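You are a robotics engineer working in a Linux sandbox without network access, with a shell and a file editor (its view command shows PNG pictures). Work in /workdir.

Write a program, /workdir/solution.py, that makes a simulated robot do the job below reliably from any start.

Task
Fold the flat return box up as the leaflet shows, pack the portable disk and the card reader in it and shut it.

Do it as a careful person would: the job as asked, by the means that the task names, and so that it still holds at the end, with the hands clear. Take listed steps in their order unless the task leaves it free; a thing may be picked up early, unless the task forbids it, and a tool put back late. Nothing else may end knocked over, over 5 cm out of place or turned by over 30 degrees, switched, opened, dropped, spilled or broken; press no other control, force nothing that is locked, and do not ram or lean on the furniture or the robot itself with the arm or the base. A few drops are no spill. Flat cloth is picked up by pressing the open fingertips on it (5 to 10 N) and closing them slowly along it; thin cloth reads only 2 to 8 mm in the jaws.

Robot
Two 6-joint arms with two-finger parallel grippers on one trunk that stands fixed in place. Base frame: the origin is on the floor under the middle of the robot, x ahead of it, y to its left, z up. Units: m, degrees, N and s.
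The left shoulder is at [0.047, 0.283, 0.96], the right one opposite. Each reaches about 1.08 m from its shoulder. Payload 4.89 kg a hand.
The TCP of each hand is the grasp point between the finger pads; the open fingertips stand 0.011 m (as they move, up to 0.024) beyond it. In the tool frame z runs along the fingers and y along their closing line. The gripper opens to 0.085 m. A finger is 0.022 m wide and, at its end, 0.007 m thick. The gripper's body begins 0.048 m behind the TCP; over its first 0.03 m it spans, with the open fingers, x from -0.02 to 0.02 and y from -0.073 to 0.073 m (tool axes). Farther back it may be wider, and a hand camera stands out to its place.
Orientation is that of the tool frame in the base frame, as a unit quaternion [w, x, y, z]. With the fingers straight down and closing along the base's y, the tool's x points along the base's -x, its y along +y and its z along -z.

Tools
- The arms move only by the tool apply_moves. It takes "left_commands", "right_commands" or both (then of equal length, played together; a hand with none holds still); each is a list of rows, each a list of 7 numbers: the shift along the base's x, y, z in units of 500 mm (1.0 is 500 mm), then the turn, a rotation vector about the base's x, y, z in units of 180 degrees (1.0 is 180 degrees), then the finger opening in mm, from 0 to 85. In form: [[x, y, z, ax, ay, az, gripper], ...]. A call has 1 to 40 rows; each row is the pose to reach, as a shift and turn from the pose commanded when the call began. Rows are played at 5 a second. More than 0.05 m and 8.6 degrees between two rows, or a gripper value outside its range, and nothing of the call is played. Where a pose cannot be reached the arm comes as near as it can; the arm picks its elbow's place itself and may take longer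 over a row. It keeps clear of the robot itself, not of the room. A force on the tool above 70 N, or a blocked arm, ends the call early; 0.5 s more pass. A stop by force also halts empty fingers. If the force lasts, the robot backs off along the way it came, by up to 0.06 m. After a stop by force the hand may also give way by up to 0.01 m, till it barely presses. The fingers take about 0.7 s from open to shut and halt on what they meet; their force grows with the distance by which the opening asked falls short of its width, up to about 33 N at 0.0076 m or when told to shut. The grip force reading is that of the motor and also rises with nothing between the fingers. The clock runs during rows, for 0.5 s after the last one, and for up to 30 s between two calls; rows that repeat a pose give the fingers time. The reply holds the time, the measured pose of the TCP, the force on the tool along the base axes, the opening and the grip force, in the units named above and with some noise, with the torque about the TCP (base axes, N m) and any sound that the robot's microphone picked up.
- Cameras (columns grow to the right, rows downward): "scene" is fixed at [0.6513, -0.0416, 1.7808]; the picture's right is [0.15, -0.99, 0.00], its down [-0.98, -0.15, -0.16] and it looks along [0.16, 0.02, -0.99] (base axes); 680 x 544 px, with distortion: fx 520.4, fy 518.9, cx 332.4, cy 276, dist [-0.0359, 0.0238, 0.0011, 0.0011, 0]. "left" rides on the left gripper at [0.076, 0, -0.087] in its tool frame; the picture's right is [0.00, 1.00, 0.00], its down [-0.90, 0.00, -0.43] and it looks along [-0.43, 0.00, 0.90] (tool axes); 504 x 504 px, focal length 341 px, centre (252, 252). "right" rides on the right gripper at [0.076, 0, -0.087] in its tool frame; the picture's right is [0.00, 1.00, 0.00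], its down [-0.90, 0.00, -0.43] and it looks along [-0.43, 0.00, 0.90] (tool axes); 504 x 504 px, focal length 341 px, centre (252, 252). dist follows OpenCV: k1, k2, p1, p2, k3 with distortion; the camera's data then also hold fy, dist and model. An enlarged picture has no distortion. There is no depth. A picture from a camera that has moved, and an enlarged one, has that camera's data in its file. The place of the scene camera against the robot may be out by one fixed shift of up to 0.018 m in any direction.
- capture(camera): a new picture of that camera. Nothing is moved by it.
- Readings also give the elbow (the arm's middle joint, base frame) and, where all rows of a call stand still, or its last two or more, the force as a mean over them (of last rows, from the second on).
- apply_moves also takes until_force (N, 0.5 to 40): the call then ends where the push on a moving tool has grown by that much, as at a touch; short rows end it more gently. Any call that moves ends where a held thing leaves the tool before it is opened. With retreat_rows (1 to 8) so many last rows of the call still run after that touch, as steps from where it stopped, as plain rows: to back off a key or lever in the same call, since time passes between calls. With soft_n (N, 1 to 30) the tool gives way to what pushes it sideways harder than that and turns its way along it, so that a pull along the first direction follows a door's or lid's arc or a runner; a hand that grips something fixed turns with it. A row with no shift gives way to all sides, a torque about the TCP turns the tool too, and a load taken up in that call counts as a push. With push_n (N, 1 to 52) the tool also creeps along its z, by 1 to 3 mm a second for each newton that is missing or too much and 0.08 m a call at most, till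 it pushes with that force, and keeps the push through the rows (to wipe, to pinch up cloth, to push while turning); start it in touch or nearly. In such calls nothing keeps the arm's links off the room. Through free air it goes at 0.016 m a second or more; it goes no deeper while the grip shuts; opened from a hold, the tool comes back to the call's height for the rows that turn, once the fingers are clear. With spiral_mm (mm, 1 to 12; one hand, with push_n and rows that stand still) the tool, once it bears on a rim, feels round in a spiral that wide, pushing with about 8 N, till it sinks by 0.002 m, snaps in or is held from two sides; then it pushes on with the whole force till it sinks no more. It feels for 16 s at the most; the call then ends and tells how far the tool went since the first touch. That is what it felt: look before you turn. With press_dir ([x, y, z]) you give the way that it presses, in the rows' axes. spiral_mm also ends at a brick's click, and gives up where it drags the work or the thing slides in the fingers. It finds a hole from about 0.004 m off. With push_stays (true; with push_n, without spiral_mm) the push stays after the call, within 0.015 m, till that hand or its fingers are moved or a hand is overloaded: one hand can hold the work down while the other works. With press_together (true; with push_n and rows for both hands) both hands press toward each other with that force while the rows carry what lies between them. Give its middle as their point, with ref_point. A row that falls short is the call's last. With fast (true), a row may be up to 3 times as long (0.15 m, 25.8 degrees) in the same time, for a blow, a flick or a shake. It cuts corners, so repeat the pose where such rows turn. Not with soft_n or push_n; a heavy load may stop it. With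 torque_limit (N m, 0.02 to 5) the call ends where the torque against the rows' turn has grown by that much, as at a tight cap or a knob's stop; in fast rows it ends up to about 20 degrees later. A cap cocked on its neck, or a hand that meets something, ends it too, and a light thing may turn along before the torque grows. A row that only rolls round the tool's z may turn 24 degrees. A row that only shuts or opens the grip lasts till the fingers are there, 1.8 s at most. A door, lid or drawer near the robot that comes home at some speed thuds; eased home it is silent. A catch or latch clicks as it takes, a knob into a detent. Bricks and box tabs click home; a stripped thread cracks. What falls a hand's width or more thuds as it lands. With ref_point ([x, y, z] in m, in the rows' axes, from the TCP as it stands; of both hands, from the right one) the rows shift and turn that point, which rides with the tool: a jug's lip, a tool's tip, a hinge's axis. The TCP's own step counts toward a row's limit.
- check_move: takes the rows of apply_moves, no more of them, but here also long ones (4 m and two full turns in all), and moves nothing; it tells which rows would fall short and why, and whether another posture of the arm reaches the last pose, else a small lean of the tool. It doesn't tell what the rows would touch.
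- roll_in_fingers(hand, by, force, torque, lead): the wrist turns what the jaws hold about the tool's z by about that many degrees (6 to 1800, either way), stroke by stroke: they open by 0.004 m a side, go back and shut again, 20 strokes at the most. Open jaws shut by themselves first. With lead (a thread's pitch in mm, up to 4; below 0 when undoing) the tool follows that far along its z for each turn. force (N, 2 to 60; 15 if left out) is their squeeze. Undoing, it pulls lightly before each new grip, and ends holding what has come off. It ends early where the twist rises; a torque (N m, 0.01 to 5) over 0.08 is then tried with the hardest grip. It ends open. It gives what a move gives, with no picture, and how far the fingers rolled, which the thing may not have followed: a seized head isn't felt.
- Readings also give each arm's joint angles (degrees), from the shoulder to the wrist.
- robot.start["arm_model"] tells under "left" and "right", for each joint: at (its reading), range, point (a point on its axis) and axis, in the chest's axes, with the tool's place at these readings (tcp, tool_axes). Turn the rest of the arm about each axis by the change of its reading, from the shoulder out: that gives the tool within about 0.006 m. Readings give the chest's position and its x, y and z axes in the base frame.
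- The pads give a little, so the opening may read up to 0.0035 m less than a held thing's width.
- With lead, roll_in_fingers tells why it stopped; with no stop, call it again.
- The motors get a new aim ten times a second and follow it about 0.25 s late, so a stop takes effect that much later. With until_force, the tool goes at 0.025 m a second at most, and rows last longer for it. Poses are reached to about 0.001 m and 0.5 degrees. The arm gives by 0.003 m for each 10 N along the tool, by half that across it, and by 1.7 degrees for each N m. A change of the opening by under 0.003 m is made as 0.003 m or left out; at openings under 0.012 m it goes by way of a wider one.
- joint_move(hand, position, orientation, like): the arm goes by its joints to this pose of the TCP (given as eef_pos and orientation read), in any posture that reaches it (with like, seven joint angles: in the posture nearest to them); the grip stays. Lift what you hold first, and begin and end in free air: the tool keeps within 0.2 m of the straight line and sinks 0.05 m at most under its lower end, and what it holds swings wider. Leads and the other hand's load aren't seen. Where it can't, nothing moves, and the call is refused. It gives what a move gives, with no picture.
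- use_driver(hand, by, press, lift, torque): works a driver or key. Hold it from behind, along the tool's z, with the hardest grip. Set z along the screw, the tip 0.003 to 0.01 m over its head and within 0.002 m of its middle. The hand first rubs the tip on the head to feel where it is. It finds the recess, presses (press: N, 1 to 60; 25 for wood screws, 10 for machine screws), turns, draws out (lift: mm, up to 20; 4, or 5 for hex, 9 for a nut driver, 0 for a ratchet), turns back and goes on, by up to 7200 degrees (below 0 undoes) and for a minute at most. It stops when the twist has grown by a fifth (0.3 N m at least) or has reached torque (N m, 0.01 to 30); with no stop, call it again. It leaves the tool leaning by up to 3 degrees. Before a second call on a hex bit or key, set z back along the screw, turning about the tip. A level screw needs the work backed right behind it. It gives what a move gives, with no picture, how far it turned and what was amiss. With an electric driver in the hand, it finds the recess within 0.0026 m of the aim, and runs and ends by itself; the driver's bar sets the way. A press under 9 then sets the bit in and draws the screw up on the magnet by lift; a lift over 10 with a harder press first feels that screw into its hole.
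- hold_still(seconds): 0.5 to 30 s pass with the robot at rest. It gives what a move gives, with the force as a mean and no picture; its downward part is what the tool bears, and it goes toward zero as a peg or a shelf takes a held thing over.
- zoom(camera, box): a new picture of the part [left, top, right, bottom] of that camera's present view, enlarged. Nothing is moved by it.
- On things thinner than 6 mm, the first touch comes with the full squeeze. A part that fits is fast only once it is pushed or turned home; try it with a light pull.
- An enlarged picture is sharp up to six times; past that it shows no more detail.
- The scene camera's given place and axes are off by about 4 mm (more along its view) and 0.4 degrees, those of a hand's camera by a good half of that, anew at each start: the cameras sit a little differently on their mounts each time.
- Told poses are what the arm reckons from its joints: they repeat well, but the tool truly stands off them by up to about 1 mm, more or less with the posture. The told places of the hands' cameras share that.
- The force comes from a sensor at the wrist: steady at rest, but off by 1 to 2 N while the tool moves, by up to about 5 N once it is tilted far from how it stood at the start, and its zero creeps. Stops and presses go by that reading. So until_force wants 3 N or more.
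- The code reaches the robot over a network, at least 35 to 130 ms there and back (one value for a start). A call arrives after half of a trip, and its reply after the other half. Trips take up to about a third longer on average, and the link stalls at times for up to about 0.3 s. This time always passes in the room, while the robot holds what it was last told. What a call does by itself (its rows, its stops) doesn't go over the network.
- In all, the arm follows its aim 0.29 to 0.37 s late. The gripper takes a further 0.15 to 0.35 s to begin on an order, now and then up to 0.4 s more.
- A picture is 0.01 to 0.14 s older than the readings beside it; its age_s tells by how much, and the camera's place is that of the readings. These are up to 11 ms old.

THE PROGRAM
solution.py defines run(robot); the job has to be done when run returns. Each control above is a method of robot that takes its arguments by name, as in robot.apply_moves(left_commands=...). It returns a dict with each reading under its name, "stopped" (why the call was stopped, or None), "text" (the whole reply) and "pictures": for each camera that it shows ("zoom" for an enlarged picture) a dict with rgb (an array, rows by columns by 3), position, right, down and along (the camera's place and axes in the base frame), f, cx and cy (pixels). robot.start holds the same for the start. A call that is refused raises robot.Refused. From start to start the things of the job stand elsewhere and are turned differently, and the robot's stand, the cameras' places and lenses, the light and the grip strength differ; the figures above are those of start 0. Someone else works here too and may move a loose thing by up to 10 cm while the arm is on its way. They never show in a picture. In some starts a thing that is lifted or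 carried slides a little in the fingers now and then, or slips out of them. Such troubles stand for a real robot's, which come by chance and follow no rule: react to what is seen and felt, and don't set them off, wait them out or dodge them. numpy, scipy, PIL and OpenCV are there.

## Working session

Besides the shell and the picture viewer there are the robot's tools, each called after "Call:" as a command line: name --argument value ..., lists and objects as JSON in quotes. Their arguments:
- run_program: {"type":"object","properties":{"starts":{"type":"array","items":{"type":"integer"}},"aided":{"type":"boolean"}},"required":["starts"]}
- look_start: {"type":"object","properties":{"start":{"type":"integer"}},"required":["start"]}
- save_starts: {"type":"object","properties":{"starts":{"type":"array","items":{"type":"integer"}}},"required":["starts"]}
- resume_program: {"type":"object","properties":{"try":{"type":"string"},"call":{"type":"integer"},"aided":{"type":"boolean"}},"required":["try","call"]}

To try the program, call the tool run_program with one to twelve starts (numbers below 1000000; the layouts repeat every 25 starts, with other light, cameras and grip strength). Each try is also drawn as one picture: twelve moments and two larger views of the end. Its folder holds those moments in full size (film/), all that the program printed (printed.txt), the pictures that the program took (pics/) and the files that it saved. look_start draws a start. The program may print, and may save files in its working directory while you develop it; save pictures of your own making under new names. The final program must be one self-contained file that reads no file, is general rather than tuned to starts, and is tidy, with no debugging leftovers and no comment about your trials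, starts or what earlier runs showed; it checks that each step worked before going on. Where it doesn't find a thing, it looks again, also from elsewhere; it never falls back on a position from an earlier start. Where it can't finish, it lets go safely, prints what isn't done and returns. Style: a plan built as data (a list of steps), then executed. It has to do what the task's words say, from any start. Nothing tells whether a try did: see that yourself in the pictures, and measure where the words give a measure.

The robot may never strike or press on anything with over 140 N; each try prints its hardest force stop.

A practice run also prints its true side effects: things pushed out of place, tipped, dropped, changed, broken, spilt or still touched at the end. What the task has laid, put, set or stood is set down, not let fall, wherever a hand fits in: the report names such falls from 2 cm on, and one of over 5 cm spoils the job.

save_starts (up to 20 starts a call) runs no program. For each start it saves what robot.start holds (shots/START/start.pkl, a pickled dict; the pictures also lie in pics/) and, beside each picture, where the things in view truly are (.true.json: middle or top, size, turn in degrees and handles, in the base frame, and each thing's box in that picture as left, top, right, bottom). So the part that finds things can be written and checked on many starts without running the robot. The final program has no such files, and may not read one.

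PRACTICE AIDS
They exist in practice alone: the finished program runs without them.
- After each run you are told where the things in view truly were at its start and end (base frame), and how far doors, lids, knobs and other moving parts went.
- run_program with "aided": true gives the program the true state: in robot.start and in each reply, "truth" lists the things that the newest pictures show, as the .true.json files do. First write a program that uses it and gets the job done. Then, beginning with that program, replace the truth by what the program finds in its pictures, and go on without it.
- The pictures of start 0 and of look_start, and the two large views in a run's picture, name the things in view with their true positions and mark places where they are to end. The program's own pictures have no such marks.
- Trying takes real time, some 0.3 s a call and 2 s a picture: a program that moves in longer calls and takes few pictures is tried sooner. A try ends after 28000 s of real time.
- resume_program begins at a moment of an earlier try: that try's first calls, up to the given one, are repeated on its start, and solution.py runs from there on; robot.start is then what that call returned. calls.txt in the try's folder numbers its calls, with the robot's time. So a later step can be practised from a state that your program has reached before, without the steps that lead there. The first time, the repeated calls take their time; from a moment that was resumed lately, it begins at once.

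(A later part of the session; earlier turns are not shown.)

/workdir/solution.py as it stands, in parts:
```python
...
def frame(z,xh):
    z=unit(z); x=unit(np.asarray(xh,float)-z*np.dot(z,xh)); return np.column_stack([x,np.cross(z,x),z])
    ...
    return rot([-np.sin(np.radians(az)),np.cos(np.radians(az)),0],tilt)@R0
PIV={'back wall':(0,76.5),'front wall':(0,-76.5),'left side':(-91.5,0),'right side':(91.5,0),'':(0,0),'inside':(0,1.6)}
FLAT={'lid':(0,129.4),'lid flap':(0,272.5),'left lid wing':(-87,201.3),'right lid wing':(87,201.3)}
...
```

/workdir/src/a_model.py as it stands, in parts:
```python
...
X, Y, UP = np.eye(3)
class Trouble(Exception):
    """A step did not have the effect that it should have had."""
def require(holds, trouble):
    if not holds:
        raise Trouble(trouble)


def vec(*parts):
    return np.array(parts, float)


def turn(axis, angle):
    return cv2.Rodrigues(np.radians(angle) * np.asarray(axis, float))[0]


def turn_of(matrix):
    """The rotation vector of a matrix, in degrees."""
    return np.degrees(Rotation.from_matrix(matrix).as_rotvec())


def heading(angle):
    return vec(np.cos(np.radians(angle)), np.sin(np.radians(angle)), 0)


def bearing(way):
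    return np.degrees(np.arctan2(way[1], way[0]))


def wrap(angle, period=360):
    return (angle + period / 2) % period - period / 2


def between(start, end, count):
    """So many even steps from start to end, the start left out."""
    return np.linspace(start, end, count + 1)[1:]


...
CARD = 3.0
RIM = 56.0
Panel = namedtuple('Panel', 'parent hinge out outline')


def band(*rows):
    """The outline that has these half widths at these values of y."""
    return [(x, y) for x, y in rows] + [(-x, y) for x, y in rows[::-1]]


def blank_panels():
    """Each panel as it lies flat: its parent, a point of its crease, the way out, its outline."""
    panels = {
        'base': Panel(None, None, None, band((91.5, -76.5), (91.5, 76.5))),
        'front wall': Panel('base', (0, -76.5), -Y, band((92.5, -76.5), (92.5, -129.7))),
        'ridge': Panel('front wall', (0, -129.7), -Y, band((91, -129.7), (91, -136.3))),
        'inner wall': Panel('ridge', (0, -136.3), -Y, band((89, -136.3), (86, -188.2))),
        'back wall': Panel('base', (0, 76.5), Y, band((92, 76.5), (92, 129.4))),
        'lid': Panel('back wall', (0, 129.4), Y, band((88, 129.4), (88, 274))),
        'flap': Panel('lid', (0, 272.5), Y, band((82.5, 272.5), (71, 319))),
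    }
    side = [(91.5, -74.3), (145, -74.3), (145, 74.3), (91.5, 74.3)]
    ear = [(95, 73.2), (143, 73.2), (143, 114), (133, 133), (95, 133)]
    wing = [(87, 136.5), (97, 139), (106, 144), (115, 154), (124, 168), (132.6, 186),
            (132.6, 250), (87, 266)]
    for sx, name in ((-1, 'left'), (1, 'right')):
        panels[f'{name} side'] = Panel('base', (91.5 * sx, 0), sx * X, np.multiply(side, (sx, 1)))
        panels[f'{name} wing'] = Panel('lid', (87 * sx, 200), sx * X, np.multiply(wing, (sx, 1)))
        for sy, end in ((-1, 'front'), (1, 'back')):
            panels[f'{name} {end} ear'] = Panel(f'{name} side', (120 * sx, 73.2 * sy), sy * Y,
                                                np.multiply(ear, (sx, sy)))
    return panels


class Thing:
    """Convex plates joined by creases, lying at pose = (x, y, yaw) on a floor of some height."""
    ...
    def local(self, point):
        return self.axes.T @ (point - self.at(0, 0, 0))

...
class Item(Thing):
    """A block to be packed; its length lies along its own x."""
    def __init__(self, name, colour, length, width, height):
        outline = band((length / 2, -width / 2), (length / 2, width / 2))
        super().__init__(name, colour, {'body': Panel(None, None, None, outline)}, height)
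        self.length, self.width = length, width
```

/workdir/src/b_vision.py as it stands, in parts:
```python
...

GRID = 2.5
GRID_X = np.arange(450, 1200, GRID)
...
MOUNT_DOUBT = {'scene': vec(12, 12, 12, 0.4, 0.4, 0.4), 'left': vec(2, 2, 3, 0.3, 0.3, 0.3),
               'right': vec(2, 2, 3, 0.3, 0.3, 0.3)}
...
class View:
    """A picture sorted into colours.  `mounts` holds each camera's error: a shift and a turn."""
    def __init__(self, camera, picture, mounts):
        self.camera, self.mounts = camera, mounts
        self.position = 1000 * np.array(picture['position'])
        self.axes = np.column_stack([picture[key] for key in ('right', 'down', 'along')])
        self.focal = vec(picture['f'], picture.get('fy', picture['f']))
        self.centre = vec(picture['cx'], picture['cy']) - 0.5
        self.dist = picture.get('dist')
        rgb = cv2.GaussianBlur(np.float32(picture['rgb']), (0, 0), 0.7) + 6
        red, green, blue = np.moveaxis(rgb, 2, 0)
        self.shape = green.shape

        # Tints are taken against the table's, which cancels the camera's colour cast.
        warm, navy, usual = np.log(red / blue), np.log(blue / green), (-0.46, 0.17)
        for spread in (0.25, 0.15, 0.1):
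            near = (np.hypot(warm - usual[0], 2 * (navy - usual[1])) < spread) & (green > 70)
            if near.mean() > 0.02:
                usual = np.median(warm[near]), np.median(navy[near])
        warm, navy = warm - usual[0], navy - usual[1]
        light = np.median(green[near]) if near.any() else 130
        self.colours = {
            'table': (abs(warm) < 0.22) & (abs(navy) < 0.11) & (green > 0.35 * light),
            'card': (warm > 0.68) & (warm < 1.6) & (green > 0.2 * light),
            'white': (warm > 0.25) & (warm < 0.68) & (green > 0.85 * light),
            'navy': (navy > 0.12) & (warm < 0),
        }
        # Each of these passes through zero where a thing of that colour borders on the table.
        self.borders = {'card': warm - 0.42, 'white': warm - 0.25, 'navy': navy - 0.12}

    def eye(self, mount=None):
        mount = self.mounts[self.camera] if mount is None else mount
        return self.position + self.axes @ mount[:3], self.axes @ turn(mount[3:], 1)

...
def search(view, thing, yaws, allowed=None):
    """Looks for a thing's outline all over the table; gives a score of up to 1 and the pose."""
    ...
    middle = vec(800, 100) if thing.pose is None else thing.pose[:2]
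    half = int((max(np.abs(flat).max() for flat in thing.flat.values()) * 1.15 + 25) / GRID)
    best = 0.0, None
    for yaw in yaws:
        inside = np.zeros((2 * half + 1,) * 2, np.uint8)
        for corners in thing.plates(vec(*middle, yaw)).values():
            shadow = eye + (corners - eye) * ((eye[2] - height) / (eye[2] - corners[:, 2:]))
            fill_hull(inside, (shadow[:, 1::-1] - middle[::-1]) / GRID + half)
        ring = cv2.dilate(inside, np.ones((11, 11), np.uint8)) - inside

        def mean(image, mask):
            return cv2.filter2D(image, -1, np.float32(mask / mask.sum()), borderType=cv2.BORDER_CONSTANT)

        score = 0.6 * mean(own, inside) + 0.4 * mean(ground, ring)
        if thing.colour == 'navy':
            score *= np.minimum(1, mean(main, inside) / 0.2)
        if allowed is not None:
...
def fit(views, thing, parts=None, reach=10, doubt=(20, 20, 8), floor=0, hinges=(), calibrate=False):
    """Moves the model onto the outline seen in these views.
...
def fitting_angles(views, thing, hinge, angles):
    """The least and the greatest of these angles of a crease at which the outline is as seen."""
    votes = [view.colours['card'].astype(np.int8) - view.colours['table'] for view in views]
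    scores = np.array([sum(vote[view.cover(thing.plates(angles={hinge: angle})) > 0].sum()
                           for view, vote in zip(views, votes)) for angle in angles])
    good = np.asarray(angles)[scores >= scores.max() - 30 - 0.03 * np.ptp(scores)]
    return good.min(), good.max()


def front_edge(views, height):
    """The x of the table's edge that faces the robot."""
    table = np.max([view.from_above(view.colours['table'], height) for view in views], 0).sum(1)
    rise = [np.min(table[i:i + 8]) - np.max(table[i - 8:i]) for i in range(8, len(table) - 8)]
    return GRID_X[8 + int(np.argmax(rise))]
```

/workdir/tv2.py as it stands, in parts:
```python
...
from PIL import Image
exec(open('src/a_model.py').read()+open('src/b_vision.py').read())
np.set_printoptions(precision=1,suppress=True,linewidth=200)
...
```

```bash
cd /workdir; python3 - <<'EOF'
import re
s=open('src/a_model.py').read()
s=s.replace("""        outline = band((length / 2, -width / 2), (length / 2, width / 2))
""","""        x, y = (length - BEVEL) / 2, (width - BEVEL) / 2
        outline = band((x, -y), (x, y))
""").replace("RIM = 56.0\n","RIM = 56.0\nBEVEL = 3.0\n")
open('src/a_model.py','w').write(s)
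s=open('src/b_vision.py').read()
s=s.replace("GRID = 2.5","GRID = 3.0").replace("(green > 0.85 * light)","(green > 0.55 * light)").replace("np.ones((11, 11), np.uint8)","np.ones((9, 9), np.uint8)")
s=s.replace("""        # Each of these passes""","""        self.colours['no card'] = self.colours['table'] | ((warm > 1.7) & (red > 0.5 * light))
        # Each of these passes""").replace("view.colours['card'].astype(np.int8) - view.colours['table']","view.colours['card'].astype(np.int8) - view.colours['no card']")
open('src/b_vision.py','w').write(s)
EOF
cat > src/c_robot.py <<'EOF'

# ------------------------------------------------------------------------------------ the hands

TIP = 24.0
DOWN = np.diag([-1.0, 1.0, -1.0])
PAD = np.array([(x, y, 0) for x in (-11, 11) for y in (-6.5, 6.5)], float)
FINGER = np.array([(x, y, 0) for x in (-11, 11) for y in (0, 6.5)] + [(-7, 12, -6), (7, 12, -6)], float)
Pose = namedtuple('Pose', 'tip axes grip')


def posture(toward=0, tilt=0, roll=0):
    """Fingers down, rolled about the upright, with the wrist leaning toward a heading."""
    return turn(heading(toward + 90), tilt) @ turn(UP, roll) @ DOWN


def shortening(grip):
    """How far the fingertips draw back as the jaws open."""
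    return 54.6 - 55 * np.sqrt(1 - (grip / 110 - 0.12) ** 2)


def raised(pose, by):
    return pose._replace(tip=pose.tip + by * UP)


class Arm:
    """The chain of an arm's six moving joints, to tell beforehand what it reaches and nears."""

    JOINTS = [0, 1, 3, 4, 5, 6]

    def __init__(self, model, chest):
        self.rest = np.array(model['at'])[self.JOINTS]
        self.limits = np.array(model['range'])[self.JOINTS].T
        self.points = 1000 * (np.array(model['point'])[self.JOINTS] + chest)
        self.spins = np.array(model['axis'])[self.JOINTS]
        self.axes = np.array(model['tool_axes']).T
        self.tip = 1000 * (np.array(model['tcp']) + chest) + TIP * self.axes[:, 2]

    def forward(self, joints):
        axes, shift, points, spins = np.eye(3), np.zeros(3), [], []
        for point, spin, angle in zip(self.points, self.spins, joints - self.rest):
            points.append(axes @ point + shift)
            spins.append(axes @ spin)
            axes = axes @ turn(spin, angle)
            shift = points[-1] - axes @ point
        return axes @ self.tip + shift, axes @ self.axes, np.array(points), np.array(spins)

    def roll_near(self, pose):
        """The roll of a pose, in the turn of the wrist that the joint's range allows."""
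        lean = lean_of(pose.axes)
        roll = bearing((turn(lean, -1) @ pose.axes @ DOWN)[:, 0])
        facing = bearing(pose.tip - 266 * pose.axes[:, 2] - self.points[0])
        return facing + wrap(roll - facing)

    def solve(self, pose, joints=None):
        """The joint angles for a pose, with room to spare at each joint, or None."""
        if joints is None:
            joints = self.rest.copy()
            facing = bearing(pose.tip - self.points[0])
            joints[0] += (facing - bearing(self.tip - self.points[0])) * self.spins[0][2]
            joints[5] = (self.roll_near(pose) - facing) * self.spins[5][2]
        for _ in range(30):
            tip, axes, points, spins = self.forward(joints)
            miss = np.r_[pose.tip - tip, 5 * turn_of(pose.axes @ axes.T)]
            if np.linalg.norm(miss) < 0.5:
                return joints
            slopes = np.vstack([np.radians(np.cross(spins, tip - points).T), 5 * spins.T])
            step = slopes.T @ np.linalg.solve(slopes @ slopes.T + 0.01 * np.eye(6), miss)
            joints = np.clip(joints + step * min(1, 25 / np.abs(step).max()),
                             self.limits[0] + 6, self.limits[1] - 6)
        return None

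    def balls(self, joints):
        """Middles and radii of balls that wrap the forearm, the wrist and the hand."""
        tip, axes, points, _ = self.forward(joints)

        def tool(*point):
            return tip + axes @ point

        rods = [(points[2], points[3], 45), (points[3], points[4], 50),
                (points[4], tool(0, 0, -266), 50), (tool(0, 0, -290), tool(0, 0, -130), 44),
                (tool(-45, 0, -120), tool(85, 0, -122), 20), (tool(0, -48, -90), tool(0, 48, -90), 20),
                (tool(0, 0, -12), tool(0, 0, -60), 16)]
        return (np.vstack([np.linspace(a, b, 8) for a, b, _ in rods]),
                np.repeat([radius for _, _, radius in rods], 8))


def lean_of(axes):
    """The turn about a level axis that takes the fingers from straight down to where they point."""
    way = np.cross(-UP, axes[:, 2])
    size = np.linalg.norm(way)
    return way * np.degrees(np.arctan2(size, -axes[2, 2])) / max(size, 1e-9)


def room_between(balls, others):
    (middles, radii), (other_middles, other_radii) = balls, others
    return (np.linalg.norm(middles[:, None] - other_middles, axis=2) - radii[:, None] - other_radii).min()


class Hand:
    """Moves one hand through poses, and keeps what was last read and last commanded."""

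    def __init__(self, job, name):
        self.job, self.name, self.other = job, name, None
        self.arm = Arm(job.reading['arm_model'][name], np.array(job.reading['chest position']))
        self.aim = Pose(self.tip, self.axes, min(self.gap, 85))
        self.pressing = False

    def read(self, key):
        return np.array(self.job.reading[f'{self.name}_{key}'])

    @property
    def axes(self):
        return Rotation.from_quat(np.roll(self.read('orientation'), -1)).as_matrix()

    @property
    def tip(self):
        return 1000 * self.read('eef_pos') + TIP * self.axes[:, 2]

    @property
    def gap(self):
        return 1000 * float(self.read('finger_gap'))

    @property
    def force(self):
        return self.read('mean force' if f'{self.name}_mean force' in self.job.reading else 'contact_force')

    @property
    def joints(self):
        return self.read('joint angles')[Arm.JOINTS]

    def settle(self):
        """Counts the next move from where the hand really is."""
        self.aim = Pose(self.tip, self.axes, self.aim.grip)

    def rows(self, stops, step):
        """Short steps through the stops; the wrist rolls the way that its range allows."""
        rows, last = [], self.aim
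        for stop in stops:
            start, end = (np.r_[pose.tip, lean_of(pose.axes), self.arm.roll_near(pose)] for pose in (last, stop))
            change = end - start
            count = max(np.linalg.norm(change[:3]) / step, np.linalg.norm(change[3:]) / 7.5, 1)
            for part in between(start, end, int(np.ceil(count - 1e-6))):
                rows.append(Pose(part[:3], turn(part[3:6], 1) @ posture(roll=part[6]), stop.grip))
            last = stop
        return rows

    def keep_apart(self, rows):
        others, joints = self.other.arm.balls(self.other.joints), self.joints
        allowed = min(0, room_between(self.arm.balls(joints), others) - 3)
        for row in rows[::-2][::-1]:
            found = self.arm.solve(row, joints)
            joints = joints if found is None else found
            require(room_between(self.arm.balls(joints), others) > allowed, 'the arms would meet')

    def go(self, *stops, step=40, rest=0, carrying=False, **options):
        """Moves through the stops and rests there for some rows; tells if a touch ended the move."""
        rows = self.rows(stops, step)
        self.keep_apart(rows)
        rows += rows[-1:] * rest
        self.pressing = 'push_stays' in options
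        while rows:
            played, rows = rows[:40], rows[40:]
            tcp = self.aim.tip - TIP * self.aim.axes[:, 2]
            commands = [[*((row.tip - TIP * row.axes[:, 2] - tcp) / 500).tolist(),
                         *(turn_of(row.axes @ self.aim.axes.T) / 180).tolist(), float(row.grip)]
                        for row in played]
            stopped = self.job.call('apply_moves', **{f'{self.name}_commands': commands}, **options)['stopped']
            self.aim = played[-1]
            if stopped or 'push_n' in options:
                self.settle()
            if stopped and 'as much as was asked' in stopped:
                return True
            if stopped:
                require('left the tool' in stopped and not carrying, f'the {self.name} hand was {stopped[:70]}')
                done = np.argmin([np.linalg.norm(row.tip - self.tip) for row in played])
                rows = (played[done + 1:] or played[-1:]) + rows
        return False

    def set_jaws(self, grip, rest=2):
        self.go(self.aim._replace(grip=grip), rest=rest)

    def rise(self, height):
        """Goes straight up to this height over the table, if it is lower."""
        self.settle()
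        if self.pressing:
            self.go(raised(self.aim, 45))
            self.settle()
        return raised(self.aim, max(0, self.job.table + height - self.aim.tip[2]))

    def travel(self, goal, height=110, rest=1):
        """Goes up, across at a height over the table and down to the goal."""
        start = self.rise(height)
        self.go(start, raised(goal, max(0, self.job.table + height - goal.tip[2])), goal, rest=rest)
        require(np.linalg.norm(self.tip - goal.tip) < 8, f'the {self.name} hand did not get to its place')

    def touch(self, depth, force=3, **options):
        """Sinks gently until it bears on something; tells whether it did within that depth."""
        self.settle()
        return self.go(raised(self.aim, -depth), step=1.5 if depth < 12 else 3, until_force=force, **options)

    def press(self, force):
        """Presses down, and keeps pressing while the other hand works."""
        self.go(self.aim, rest=12, push_n=force, push_stays=True, press_dir=[0, 0, -1])
        require(self.force[2] > 0.4 * force, f'the {self.name} hand found nothing to press on')

EOF
cat > src/d_job.py <<'EOF'

# -------------------------------------------------------------------------------------- the job

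USUAL_TABLE = 740.0
FOLDING_Y, PACKING_Y = 225.0, 122.0
LOOK_HEIGHT = 190.0
RESTS = {'left': (560, 500), 'right': (560, -260)}
ALL_YAWS = range(-180, 180, 6)


class Job:
    """What is known of the room and the things, and the ways to learn more."""

    def __init__(self, robot):
        self.robot, self.reading = robot, robot.start
        self.left, self.right = Hand(self, 'left'), Hand(self, 'right')
        self.left.other, self.right.other = self.right, self.left
        self.mounts = {camera: np.zeros(6) for camera in MOUNT_DOUBT}
        self.box = Thing('box', 'card', blank_panels(), CARD)
        self.box.floor = USUAL_TABLE
        self.items = {item.name: item for item in (Item('portable disk', 'navy', 96, 52, 16),
                                                   Item('card reader', 'white', 80, 44, 17))}
        self.loose = set()
        self.edge = None
        self.clicks = 0

    @property
    def table(self):
        return self.box.floor

    def call(self, control, **arguments):
        reply = getattr(self.robot, control)(**arguments)
        if 'left_eef_pos' in reply:
            self.reading = reply
        self.clicks += str(reply.get('heard', '')).count('click')
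        return reply

    def view(self, camera):
        return View(camera, self.robot.capture(camera=camera)['pictures'][camera], self.mounts)

    def pose(self, point, axes, grip=0):
        """A hand's pose, given in the box's frame."""
        return Pose(self.box.at(point), self.box.axes @ axes, grip)

    def park(self, hand):
        place = vec(*RESTS[hand.name], self.table + 230)
        if np.linalg.norm(hand.tip - place) > 20:
            hand.travel(Pose(place, posture(), 0), 230, rest=0)

    def view_from(self, hand, spot, height=LOOK_HEIGHT, roll=0, grip=0):
        """A picture from above a spot, or from as near to that as the arm gets."""
        shoulder = hand.arm.points[0][:2]
        way = spot[:2] - shoulder
        spot = shoulder + way * min(1, 850 / np.linalg.norm(way))
        hand.travel(Pose(vec(*spot, self.table + height), posture(roll=roll), grip), min(height, 170))
        return self.view(hand.name)

    def firm_parts(self):
        """The panels whose place follows from the box's pose alone."""
        firm = {None}
        for part, panel in self.box.panels.items():
            if panel.parent in firm and part not in self.loose:
                firm.add(part)
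        return firm

    def match_box(self, views, reach=10):
        """Fits the box's pose to these views; a poor match leaves the pose as it was."""
        before = self.box.pose
        result = fit(views, self.box, self.firm_parts(), reach, doubt=(reach, reach, reach / 3))
        if result.share > 0.6 and (result.doubt < (1.5, 1.5, 0.7)).all():
            return True
        self.box.pose = before
        return False

    def look(self, hand, y=0):
        """Measures the box from above the place y on it; searches for it if it is not there."""
        for _ in range(3):
            views = [self.view_from(hand, self.box.at(0, y, 0))]
            if self.match_box(views):
                return views
            scene = self.view('scene')
            if self.match_box(views + [scene], 20):
                continue
            yaws = self.box.pose[2] + np.arange(-48, 49, 6)
            score, pose = max((search(view, self.box, yaws) for view in (scene, views[0])), key=lambda found: found[0])
            if score > 0.45:
                self.box.pose = pose
                self.match_box(views + [scene], 20)
            y *= 0.7
        raise Trouble('the box is not to be seen')

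    def measure(self, views, hinge, low=0, high=130):
        """The range of angles that a crease may have, going by the outline."""
        least, most = fitting_angles(views, self.box, hinge, np.arange(low, high, 2.0))
        self.box.angles[hinge] = np.clip(self.box.angles[hinge], least, most)
        return least, most

    def hold(self, hand, spot, axes, height=CARD, force=32):
        """Pins the box to the table with one hand."""
        corner = -(PAD @ axes.T)[:, 2].min()
        hand.travel(self.pose((*spot, height + corner + 3), axes), 130, rest=0)
        hand.press(force)
        require(abs(self.box.local(hand.tip)[2] - height - corner) < 6, f'the {hand.name} hand is not on the box')

    def holding(self, hand, spot, slack=12):
        return hand.pressing and np.linalg.norm(self.box.local(hand.tip)[:2] - spot) < slack

    def hold_and_look(self, hand, spot, axes, y):
        """One hand pins the box and the other measures it, for it may have been moved until then."""
        for _ in range(2):
            if not self.holding(hand, spot):
                self.make_way(hand.other)
                self.hold(hand, spot, axes)
            views = self.look(hand.other, y)
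            if self.holding(hand, spot):
                return views
        raise Trouble('the box is not where it was seen')

    def make_way(self, hand):
        """Takes a hand out to its own side of the box."""
        side = 1 if hand is self.left else -1
        place = vec(min(hand.tip[0], 680), np.clip(self.box.pose[1] + 300 * side, -260, 540), self.table + 190)
        if hand.pressing or side * (hand.tip[1] - place[1]) < -10:
            hand.travel(Pose(place, posture(), 0), 150, rest=0)

    def back_off(self):
        """Lets go of everything and takes both hands clear."""
        for hand in sorted((self.left, self.right), key=lambda hand: hand.pressing):
            try:
                hand.settle()
                if hand.aim.grip < hand.gap - 1.5 and hand.gap > 1.5:
                    hand.set_jaws(min(85, hand.gap + 16), rest=4)
                self.park(hand)
            except (Trouble, self.robot.Refused) as trouble:
                print(f'While backing off: {trouble}.')

EOF
cat > src/e_fold.py <<'EOF'

# ------------------------------------------------------------------------- finding and placing

def survey(job):
    """Finds the blank and the table's height and edge, and calibrates the cameras on the blank."""
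    box = job.box
    for hand in (job.left, job.right):
        job.park(hand)
    score, box.pose = search(job.view('scene'), box, ALL_YAWS)
    for hand, spot in ((job.left, (720, 300)), (job.left, (720, 80)), (job.right, (720, -100))):
        if score < 0.6:
            job.park(hand.other)
            found = search(job.view_from(hand, vec(*spot), 330), box, ALL_YAWS)
            score, box.pose = max((score, box.pose), found, key=lambda found: found[0])
    require(score > 0.45, 'the flat box is not to be seen')

    job.park(job.right)
    views = [job.view_from(job.left, box.at(0, 60, 0))]
    require(fit(views, box, reach=25, floor=20).share > 0.6, 'the flat box is not where it was seen')
    near = box.at(0, 40, 0) - 50 * X
    job.left.travel(Pose(near + 14 * UP, posture(), 0))
    require(job.left.touch(24), 'the table is not where it was seen')
    touched = job.left.tip

    views = []
    for hand, y, height, roll in ((job.left, 60, 190, 0), (job.left, 130, 130, -90), (job.left, 20, 190, 90),
                                  (job.right, -60, 190, 0), (job.right, -90, 130, 90)):
        if hand is job.right:
            job.make_way(job.left)
        views.append(job.view_from(hand, box.at(0, 60, 0) + (y - 60) * Y, height, roll))
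    job.park(job.right)
    views.append(job.view('scene'))
    box.floor = touched[2] - CARD + 0.3
    fit(views[:1], box, reach=12)
    require((np.abs(box.local(touched)[:2]) < (85, 150)).all(), 'the flat box has been moved')
    fit(views, box, reach=25, calibrate=True)
    require(fit(views, box, reach=6, calibrate=True).share > 0.8, 'the views of the flat box disagree')
    job.edge = front_edge(views, job.table)


def work_pose(job, y):
    """A place on the table where both arms reach all that they need to."""
    return vec(np.clip(765, job.edge + 100, job.edge + 140), y, 0)


def bring(job, y):
    """Slides the box to the work place, by a side wall that stands."""
    box, goal = job.box, work_pose(job, y)
    for _ in range(4):
        job.make_way(job.right)
        views = job.look(job.left, 60)
        if (np.abs(wrap(box.pose - goal)) < (12, 12, 3)).all() and abs(box.pose[1] - y) < 12:
            return
        # The long end swings past the robot, where nothing stands, and keeps off the items.
        yaw = wrap(box.pose[2])
        yaw += 360 * (yaw < -90)
        x = job.edge + 90 if abs(yaw) > 20 else goal[0]
        via = vec(x, y + 45 * (1 - np.cos(np.radians(yaw))), yaw)
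        way = [vec(*box.pose[:2], yaw)]
        for stop in (via, vec(x, y, 0), goal):
            change = np.abs(stop - way[-1])
            way += list(between(way[-1], stop, int(max(*change[:2] / 15, change[2] / 4)) + 1))

        def grips(sx, roll):
            return [Pose(vec(*pose[:2], job.table) + turn(UP, pose[2]) @ (91.5 * sx, 30, 22.5),
                         posture(roll=pose[2] + roll), 0) for pose in way]

        def reached(hand, poses):
            joints, count = hand.arm.solve(poses[0]), 0
            while joints is not None and count < len(poses):
                joints = hand.arm.solve(poses[count], joints)
                count += joints is not None
            return count

        standing = [sx for sx, side in SIDES.items() if box.angles[side] > 45]
        count, hand, poses = max(((reached(hand, grips(sx, roll)), hand, grips(sx, roll))
                                  for hand in (job.left, job.right) for sx in standing for roll in (90, -90)),
                                 key=lambda option: option[0])
        require(count > 1, 'the box is out of reach')
        job.make_way(hand.other)
        hand.travel(poses[0]._replace(grip=44))
        hand.set_jaws(0, rest=3)
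        if 1 < hand.gap < 6:
            hand.go(*poses[1:count], rest=1, carrying=True)
            box.pose = way[count - 1]
        hand.set_jaws(36)
    raise Trouble('the box did not come to the work place')


# ------------------------------------------------------------------------------------- folding

SIDES = {-1: 'left side', 1: 'right side'}
Crease = namedtuple('Crease', 'hinge out width')


def crease_of(job, part, along):
    """Where a flat panel is worked on: a point of its crease, the way out and its width there."""
    panel = job.box.panels[part]
    hinge = vec(*panel.hinge, 0)
    width = ((job.box.flat[part] - hinge) @ panel.out).max()
    across = 1 - np.abs(panel.out[:2])
    return Crease(vec(*(hinge[:2] * (1 - across) + along * across), CARD / 2), panel.out, width)


def pry(job, hand, crease, axes, load, top=35):
    """Raises a flat panel a little: the fingertip presses on its cut edge and lifts it by friction."""
    hinge, out, width = crease
    outward = job.box.axes @ out
    place = (hinge + out * (width + 15)) * (1, 1, 0)
    hand.travel(job.pose(place + 4 * UP, axes))
    place[2] = 0.4 + (job.box.local(hand.tip)[2] if hand.touch(7) else 0)
    hand.go(job.pose(place, axes), rest=2)
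    unloaded, advance, push = hand.force, 5.5, 0
    while push < load - 1.2:
        place = place - out * advance
        require((place - hinge) @ out > width - 4, 'the edge of the card was not felt')
        hand.go(job.pose(place, axes), step=2, rest=2)
        push = (hand.force - unloaded) @ outward
        advance = 2.5 if push < 1.5 else (load - push) / 2.6
    give = push / 2.8

    def arc(angle):
        cos, sin, _ = heading(angle)
        return place + (width - give) * (sin * UP - (1 - cos) * out)

    hand.go(*(job.pose(arc(angle), axes) for angle in np.arange(3, top + 1, 3.2)), rest=2)
    held = (hand.force - unloaded) @ outward > 2.5
    clear = place + out * (give + 4)
    hand.go(*(job.pose(point, axes) for point in (arc(top) + out * (give + 2) - 3 * UP, clear + 10 * UP,
                                                  clear + 1.5 * UP)), step=10)
    require(held, 'the fingertip slid off the edge of the card')


def sweep(job, hand, crease, axes, top):
    """Pushes a panel that has been pried up over to the angle `top`, and lets it spring back."""
    hinge, out, width = crease

    def on_face(radius, angle):
        cos, sin, _ = heading(angle)
        return hinge + out * (radius * cos + 1.5 * sin + 11) + UP * (radius * sin - 1.5 * cos)

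    def at_edge(angle):
        return on_face(width, angle) - 11 * UP - out * np.interp(angle, (30, 60), (2.5, 0))

    way = [np.maximum(at_edge(angle), (-1e3, -1e3, 1.5)) for angle in np.linspace(14, 90, 18)]
    way += [on_face(width - 11, angle) for angle in between(90, top, int((top - 90) / 5) + 1)]
    hand.go(*(job.pose(point, axes) for point in way), step=10, rest=2)
    way = [on_face(width - 11, angle) for angle in np.arange(top - 10, 75, -10)]
    hand.go(*(job.pose(point, axes) for point in way + [way[-1] + 8 * out + 30 * UP]), step=20)


def side_options(job, sx):
    """Ways to share the raising of a side: who pins the base where, and who works on the side."""
    for holder, sy, spin, roll in product((job.right, job.left), (-1, 1), (-25, -10, 0, 10, 25), (0, 180)):
        toward = 90 * sy + spin
        spot, axes = (-15 * sx, 35 * sy), posture(toward, 40, toward)
        crease, work = crease_of(job, SIDES[sx], -25 * sy), posture(roll=roll)
        held = holder.arm.solve(job.pose((*spot, 10), axes))
        working = [holder.other.arm.solve(job.pose(crease.hinge + crease.out * out + up * UP, work))
                   for out, up in ((72, 0), (-35, 15), (72, 110))]
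        if held is not None and all(joints is not None for joints in working):
            room = min(room_between(holder.arm.balls(held), holder.other.arm.balls(joints)) for joints in working)
            yield min(room, 45) + min(held[2], working[0][2], 40) / 4 - abs(spin) / 20, holder, spot, axes, crease, work


def raise_side(job, which):
    """Folds up the side that is nearest the robot, or the one that still lies flat."""
    box = job.box
    if which == 'near':
        sx = min(SIDES, key=lambda sx: box.at(100 * sx, 0, 0)[0])
    else:
        sx = min(SIDES, key=lambda sx: box.angles[SIDES[sx]])
    side = SIDES[sx]
    options = list(side_options(job, sx))
    require(options, 'the side is out of reach')
    _, holder, spot, axes, crease, work = max(options, key=lambda option: option[0])
    away = -np.sign(spot[1]) * 110
    job.hold_and_look(holder, spot, axes, away)
    job.loose.add(side)
    pry(job, holder.other, crease, work, load=13)
    sweep(job, holder.other, crease, work, 163)
    box.angles[side] = 85
    least, _ = job.measure(job.look(holder.other, away), side)
    require(least > 55, f'the {side} did not stay up')


def fold_ears(job, end):
    """Turns the two ears at one end of the sides inward."""
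    box = job.box
    if end == 'front':
        hand, sy = job.right, -1
        job.hold_and_look(job.left, (0, 45), posture(90, 35, 0), -110)
    else:
        hand, sy = job.left, 1
        job.hold_and_look(job.right, (-15, -35), posture(-100, 40, -100), 110)
    for sx in (1, -1):
        ear = SIDES[sx].replace('side', f'{end} ear')
        tilt = 0 if hand is job.left else 20 if sx > 0 else 8
        axes, height = posture(-135, tilt), 22 + 0.3 * tilt
        hinge = vec(sx * (91.5 + (height + 12) * heading(min(box.angles[SIDES[sx]], 84))[0]), 73.2 * sy, height)

        def at(angle):
            cos, sin, _ = heading(angle)
            along, across = vec(-sx * sin, sy * cos, 0), vec(sx * cos, sy * sin, 0)
            return job.pose(hinge + 44 * along + across * (1.5 + np.abs(FINGER @ axes.T @ across * 1.0).max()), axes)

        job.loose.add(ear)
        hand.travel(at(-25), 100, rest=0)
        hand.go(*map(at, between(-25, 155, 22)), rest=2)
        hand.go(*map(at, np.arange(143, 65, -15)))
        box.angles[ear] = 81
    job.look(hand, 110 * sy)


def set_sides_upright(job):
    """Turning the ears leaves the sides leaning out; a push brings them back."""
    hand, axes = job.left, posture()
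    job.hold_and_look(job.right, (-15, -35), posture(-100, 40, -100), 110)
    for sx in (1, -1):
        hand.travel(job.pose((135 * sx, 25, 38), axes), 100, rest=0)
        hand.go(job.pose((102 * sx, 25, 38), axes), step=8, rest=1)
        hand.go(job.pose((125 * sx, 25, 38), axes), step=10)
        job.box.angles[SIDES[sx]] = 85
    job.look(hand, 110)

EOF
cat > src/z_plan.py <<'EOF'

# ------------------------------------------------------------------------------------- the plan

Step = namedtuple('Step', 'name action arguments')
PLAN = [
    Step('find the flat box', survey, ()),
    Step('fold up the near side', raise_side, ('near',)),
    Step('bring the box within reach', bring, (FOLDING_Y,)),
    Step('fold up the other side', raise_side, ('other',)),
    Step('turn the front ears in', fold_ears, ('front',)),
    Step('turn the back ears in', fold_ears, ('back',)),
    Step('set the sides upright', set_sides_upright, ()),
]
TRIES = 3


def run(robot):
    job = Job(robot)
    for done, step in enumerate(PLAN):
        for _ in range(TRIES):
            try:
                step.action(job, *step.arguments)
                break
            except (Trouble, robot.Refused) as trouble:
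                print(f'Could not {step.name}: {trouble}.')
                job.back_off()
        else:
            print('Not done:', '; '.join(left.name for left in PLAN[done:]) + '.')
            return
    print('Done.')
EOF
cat > dev.py <<'EOF'

# ======== dev only
import pickle, json, time, base64, traceback
from PIL import Image
np.set_printoptions(precision=1,suppress=True,linewidth=200)
PIV={'back wall':(0,76.5),'front wall':(0,-76.5),'left side':(-91.5,0),'right side':(91.5,0),'':(0,0)}
FLAT={'lid':(0,129.4),'lid flap':(0,272.5),'left lid wing':(-87,201.3),'right lid wing':(87,201.3)}
class Spy:
    def __init__(s,r): s.r=r; s.n=CALL0; s.T={}; s.A={}; s.start=r.start; s.Refused=r.Refused; s.pics=[]; s.fresh={}
    def __getattr__(s,k):
        f=getattr(s.r,k)
        def g(**kw):
            r=f(**kw); s.n+=1
            if k in('capture','zoom'):
                s.fresh={}
                if 'truth' in r:
                    tr=r['truth']
                    for t in (tr['things'] if isinstance(tr,dict) else tr): s.fresh[t['name'].replace('flat return box','').strip()]=t
                    s.T.update(s.fresh)
                s.pics.append((s.n,kw.get('camera'),list(r['pictures'].values())[0],s.fresh,s.state()))
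            if r.get('stopped') and 'as much as was asked' not in r['stopped']: LOG(f'   [{s.n}] stopped: '+r['stopped'][:110])
            if r.get('heard'): LOG(f'   [{s.n}] heard {r["heard"]}')
            return r
        return g
    def state(s):
        j=s.job
        return pickle.dumps({**{k:v for k,v in j.__dict__.items() if k not in('robot','reading','left','right','box','items')},
          'box':(j.box.pose,j.box.floor,j.box.angles),'items':{k:(i.pose,i.floor) for k,i in j.items.items()},
          'hands':{h.name:(tuple(h.aim),h.pressing) for h in (j.left,j.right)}})
LINES=[]
def LOG(t,loud=True):
    LINES.append(t)
    if loud and LOUD: print(t)
def truepose(T):
    A=[];B=[]
    flat=all(k in T and abs(T[k]['now'])<1 for k in('back wall','lid'))
    for k,v in {**PIV,**(FLAT if flat else {})}.items():
        if k in T: A.append(v); B.append((T[k].get('pivot') or T[k].get('centre'))[:2])
    if len(A)<3: return None
    A=np.array(A); B=1000*np.array(B); a=A-A.mean(0); b=B-B.mean(0)
    yaw=np.degrees(np.arctan2((a[:,0]*b[:,1]-a[:,1]*b[:,0]).sum(),(a*b).sum()))
    return vec(*(B.mean(0)-turn(UP,yaw)[:2,:2]@A.mean(0)),yaw)
def short(k): return ''.join(w[0] for w in k.split())+('' if len(k)>3 else 'id')
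def angles(T): return ' '.join(f"{short(k)} {t['now']:.0f}" for k,t in sorted(T.items()) if abs(t.get('now',0))>1.5)
def report(job,tag):
    spy=job.robot; tp=truepose(spy.fresh)
    e='' if tp is None or job.box.pose is None else f'err {wrap(job.box.pose-tp)}'
    LOG(f'   [{spy.n}] {tag} {job.box.pose} {e} | {angles(spy.fresh)}',False)
    return e
_look=Job.look
def look(job,*a,**k):
    v=_look(job,*a,**k); report(job,'look '+a[0].name); return v
Job.look=look
_measure=Job.measure
def measure(job,views,hinge,*a,**k):
    r=_measure(job,views,hinge,*a,**k); LOG(f'      {hinge} {r[0]:.0f}..{r[1]:.0f}',False); return r
Job.measure=measure
_room=room_between; ROOM=[1e3]
_apart=Hand.keep_apart
def keep_apart(h,rows):
    global room_between
    def rb(a,b): r=_room(a,b); ROOM[0]=min(ROOM[0],r); return r
    room_between=rb
    try: _apart(h,rows)
    finally: room_between=_room
Hand.keep_apart=keep_apart
_run=run; _init=Job.__init__
def run(robot):
    if STATE:
        model=robot.start.get('arm_model') or pickle.loads(base64.b64decode(MODEL))
        robot.start={**robot.hold_still(seconds=0.5),'arm_model':model}
    spy=Spy(robot); spy.n+=bool(STATE)
    def init(job,r):
        _init(job,r); spy.job=job
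        pickle.dump(robot.start['arm_model'],open('model.pkl','wb'))
        if STATE:
            st=pickle.loads(base64.b64decode(STATE))
            job.box.pose,job.box.floor,job.box.angles=st.pop('box')
            for k,v in st.pop('items').items(): job.items[k].pose,job.items[k].floor=v
            for k,(aim,p) in st.pop('hands').items(): h=getattr(job,k); h.aim=Pose(*aim); h.pressing=p
            job.__dict__.update(st)
    Job.__init__=init
    states={}
    def wrapstep(i,st):
        def act(job,*a):
            ROOM[0]=1e3; states.setdefault(i,(spy.n,spy.state()))
            try: st.action(job,*a)
            except Exception as e:
                LOG(f'{i} {st.name} FAILED [{spy.n}] {e!r} line {traceback.extract_tb(e.__traceback__)[1].lineno}')
                if STOP: raise SystemExit
                raise
            states[i+1]=(spy.n,spy.state())
            e=report(job,'end')
            LOG(f'{i} {st.name[-16:]} [{spy.n}] {job.reading["clock"]:.0f}s room {ROOM[0]:.0f} {e} | {angles(spy.fresh)}')
        return st._replace(action=act)
    PLAN[:]=[wrapstep(i,s) for i,s in enumerate(PLAN)][FIRST:LAST]
    try:
        _run(spy)
        if EXTRA: EXTRA(spy.job)
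    except SystemExit: pass
    finally:
        open('log.txt','w').write('\n'.join(LINES)+'\n'); pickle.dump(states,open('states.pkl','wb'))
        if KEEP: pickle.dump([(n,c,{**p,'rgb':cv2.imencode('.png',p['rgb'])[1]},t,s) for n,c,p,t,s in spy.pics],open('pics.pkl','wb'))
EOF
cat > build.py <<'EOF'
"""build.py [final] [from=RUN:STEP] [last=N] [loud=0] [stop=0] [extra=file]"""
import sys,glob,pickle,base64
o=dict(a.split('=') if '=' in a else (a,1) for a in sys.argv[1:])
src=''.join(open(f).read() for f in sorted(glob.glob('src/*.py')))
if 'final' not in o:
    state=model=''; first=call=0
    if 'from' in o:
        r,first=o['from'].split(':'); first=int(first); d=glob.glob(f'runs/{r}*')[0]
        call,st=pickle.load(open(d+'/states.pkl','rb'))[first]
        state=base64.b64encode(st).decode(); model=base64.b64encode(open(d+'/model.pkl','rb').read()).decode()
        print('resume',d,'call',call)
    src+=f"\nSTATE={state!r}\nMODEL={model!r}\nCALL0={call}\nFIRST={int(o.get('first',first))}\nLAST={o.get('last')}\nLOUD={o.get('loud',1)}\nSTOP={o.get('stop',1)}\nKEEP={o.get('keep',1)}\nEXTRA=None\n"+open('dev.py').read()
    if 'extra' in o: src+=open(o['extra']).read()
compile(src,'solution.py','exec'); open('solution.py','w').write(src)
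EOF
python3 build.py
cat > tk.py <<'EOF'
import pickle,json,types
exec(''.join(open(f'src/{f}.py').read() for f in ('a_model','b_vision','c_robot','d_job','e_fold')))
np.set_printoptions(precision=0,suppress=True,linewidth=200)
for s in list(range(25))+[-1,-2]:
    d=pickle.load(open(f'shots/{max(s,0)}/start.pkl','rb'))
    t=[t for t in json.load(open(f'shots/{max(s,0)}/pics/000_scene.true.json'))['things'] if t['name']=='flat return box'][0]
    job=Job(types.SimpleNamespace(start=d)); job.box.pose=vec(t['centre'][0]*1000,t['centre'][1]*1000,t['yaw'])
    sx=min(SIDES,key=lambda sx: job.box.at(100*sx,0,0)[0])
    if s<0: job.box.pose=vec(765 if s==-1 else 740,225,0); sx=1
    O=list(side_options(job,sx)); o=max(O,key=lambda o:o[0])
    print(s,job.box.pose,len(O),round(o[0]),o[1].name,o[2],bearing(-o[3][:,2]).round(),o[5][0,0].round())
EOF
time python3 tk.py
```

```text
0 [817. 130. -15.] 23 51 right (15, -35) -65.0 -1.0
1 [786.  54. -22.] 23 51 right (15, -35) -65.0 -1.0
2 [764. 176. -10.] 25 51 right (15, -35) -65.0 -1.0
3 [776. 139.  -5.] 23 51 right (15, -35) -65.0 -1.0
4 [823. 153.  41.] 12 51 left (15, 35) 65.0 -1.0
5 [839. 110.  26.] 9 51 left (15, 35) 65.0 -1.0
6 [740. 161.  12.] 28 51 left (15, 35) 65.0 -1.0
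7 [826. 149. -15.] 15 50 right (15, -35) -65.0 -1.0Traceback (most recent call last):
  File "/workdir/tk.py", line 10, in <module>
    O=list(side_options(job,sx)); o=max(O,key=lambda o:o[0])
                                    ~~~^^^^^^^^^^^^^^^^^^^^^
ValueError: max() iterable argument is empty

real	0m54.865s
user	0m47.211s
sys	0m0.979s
```

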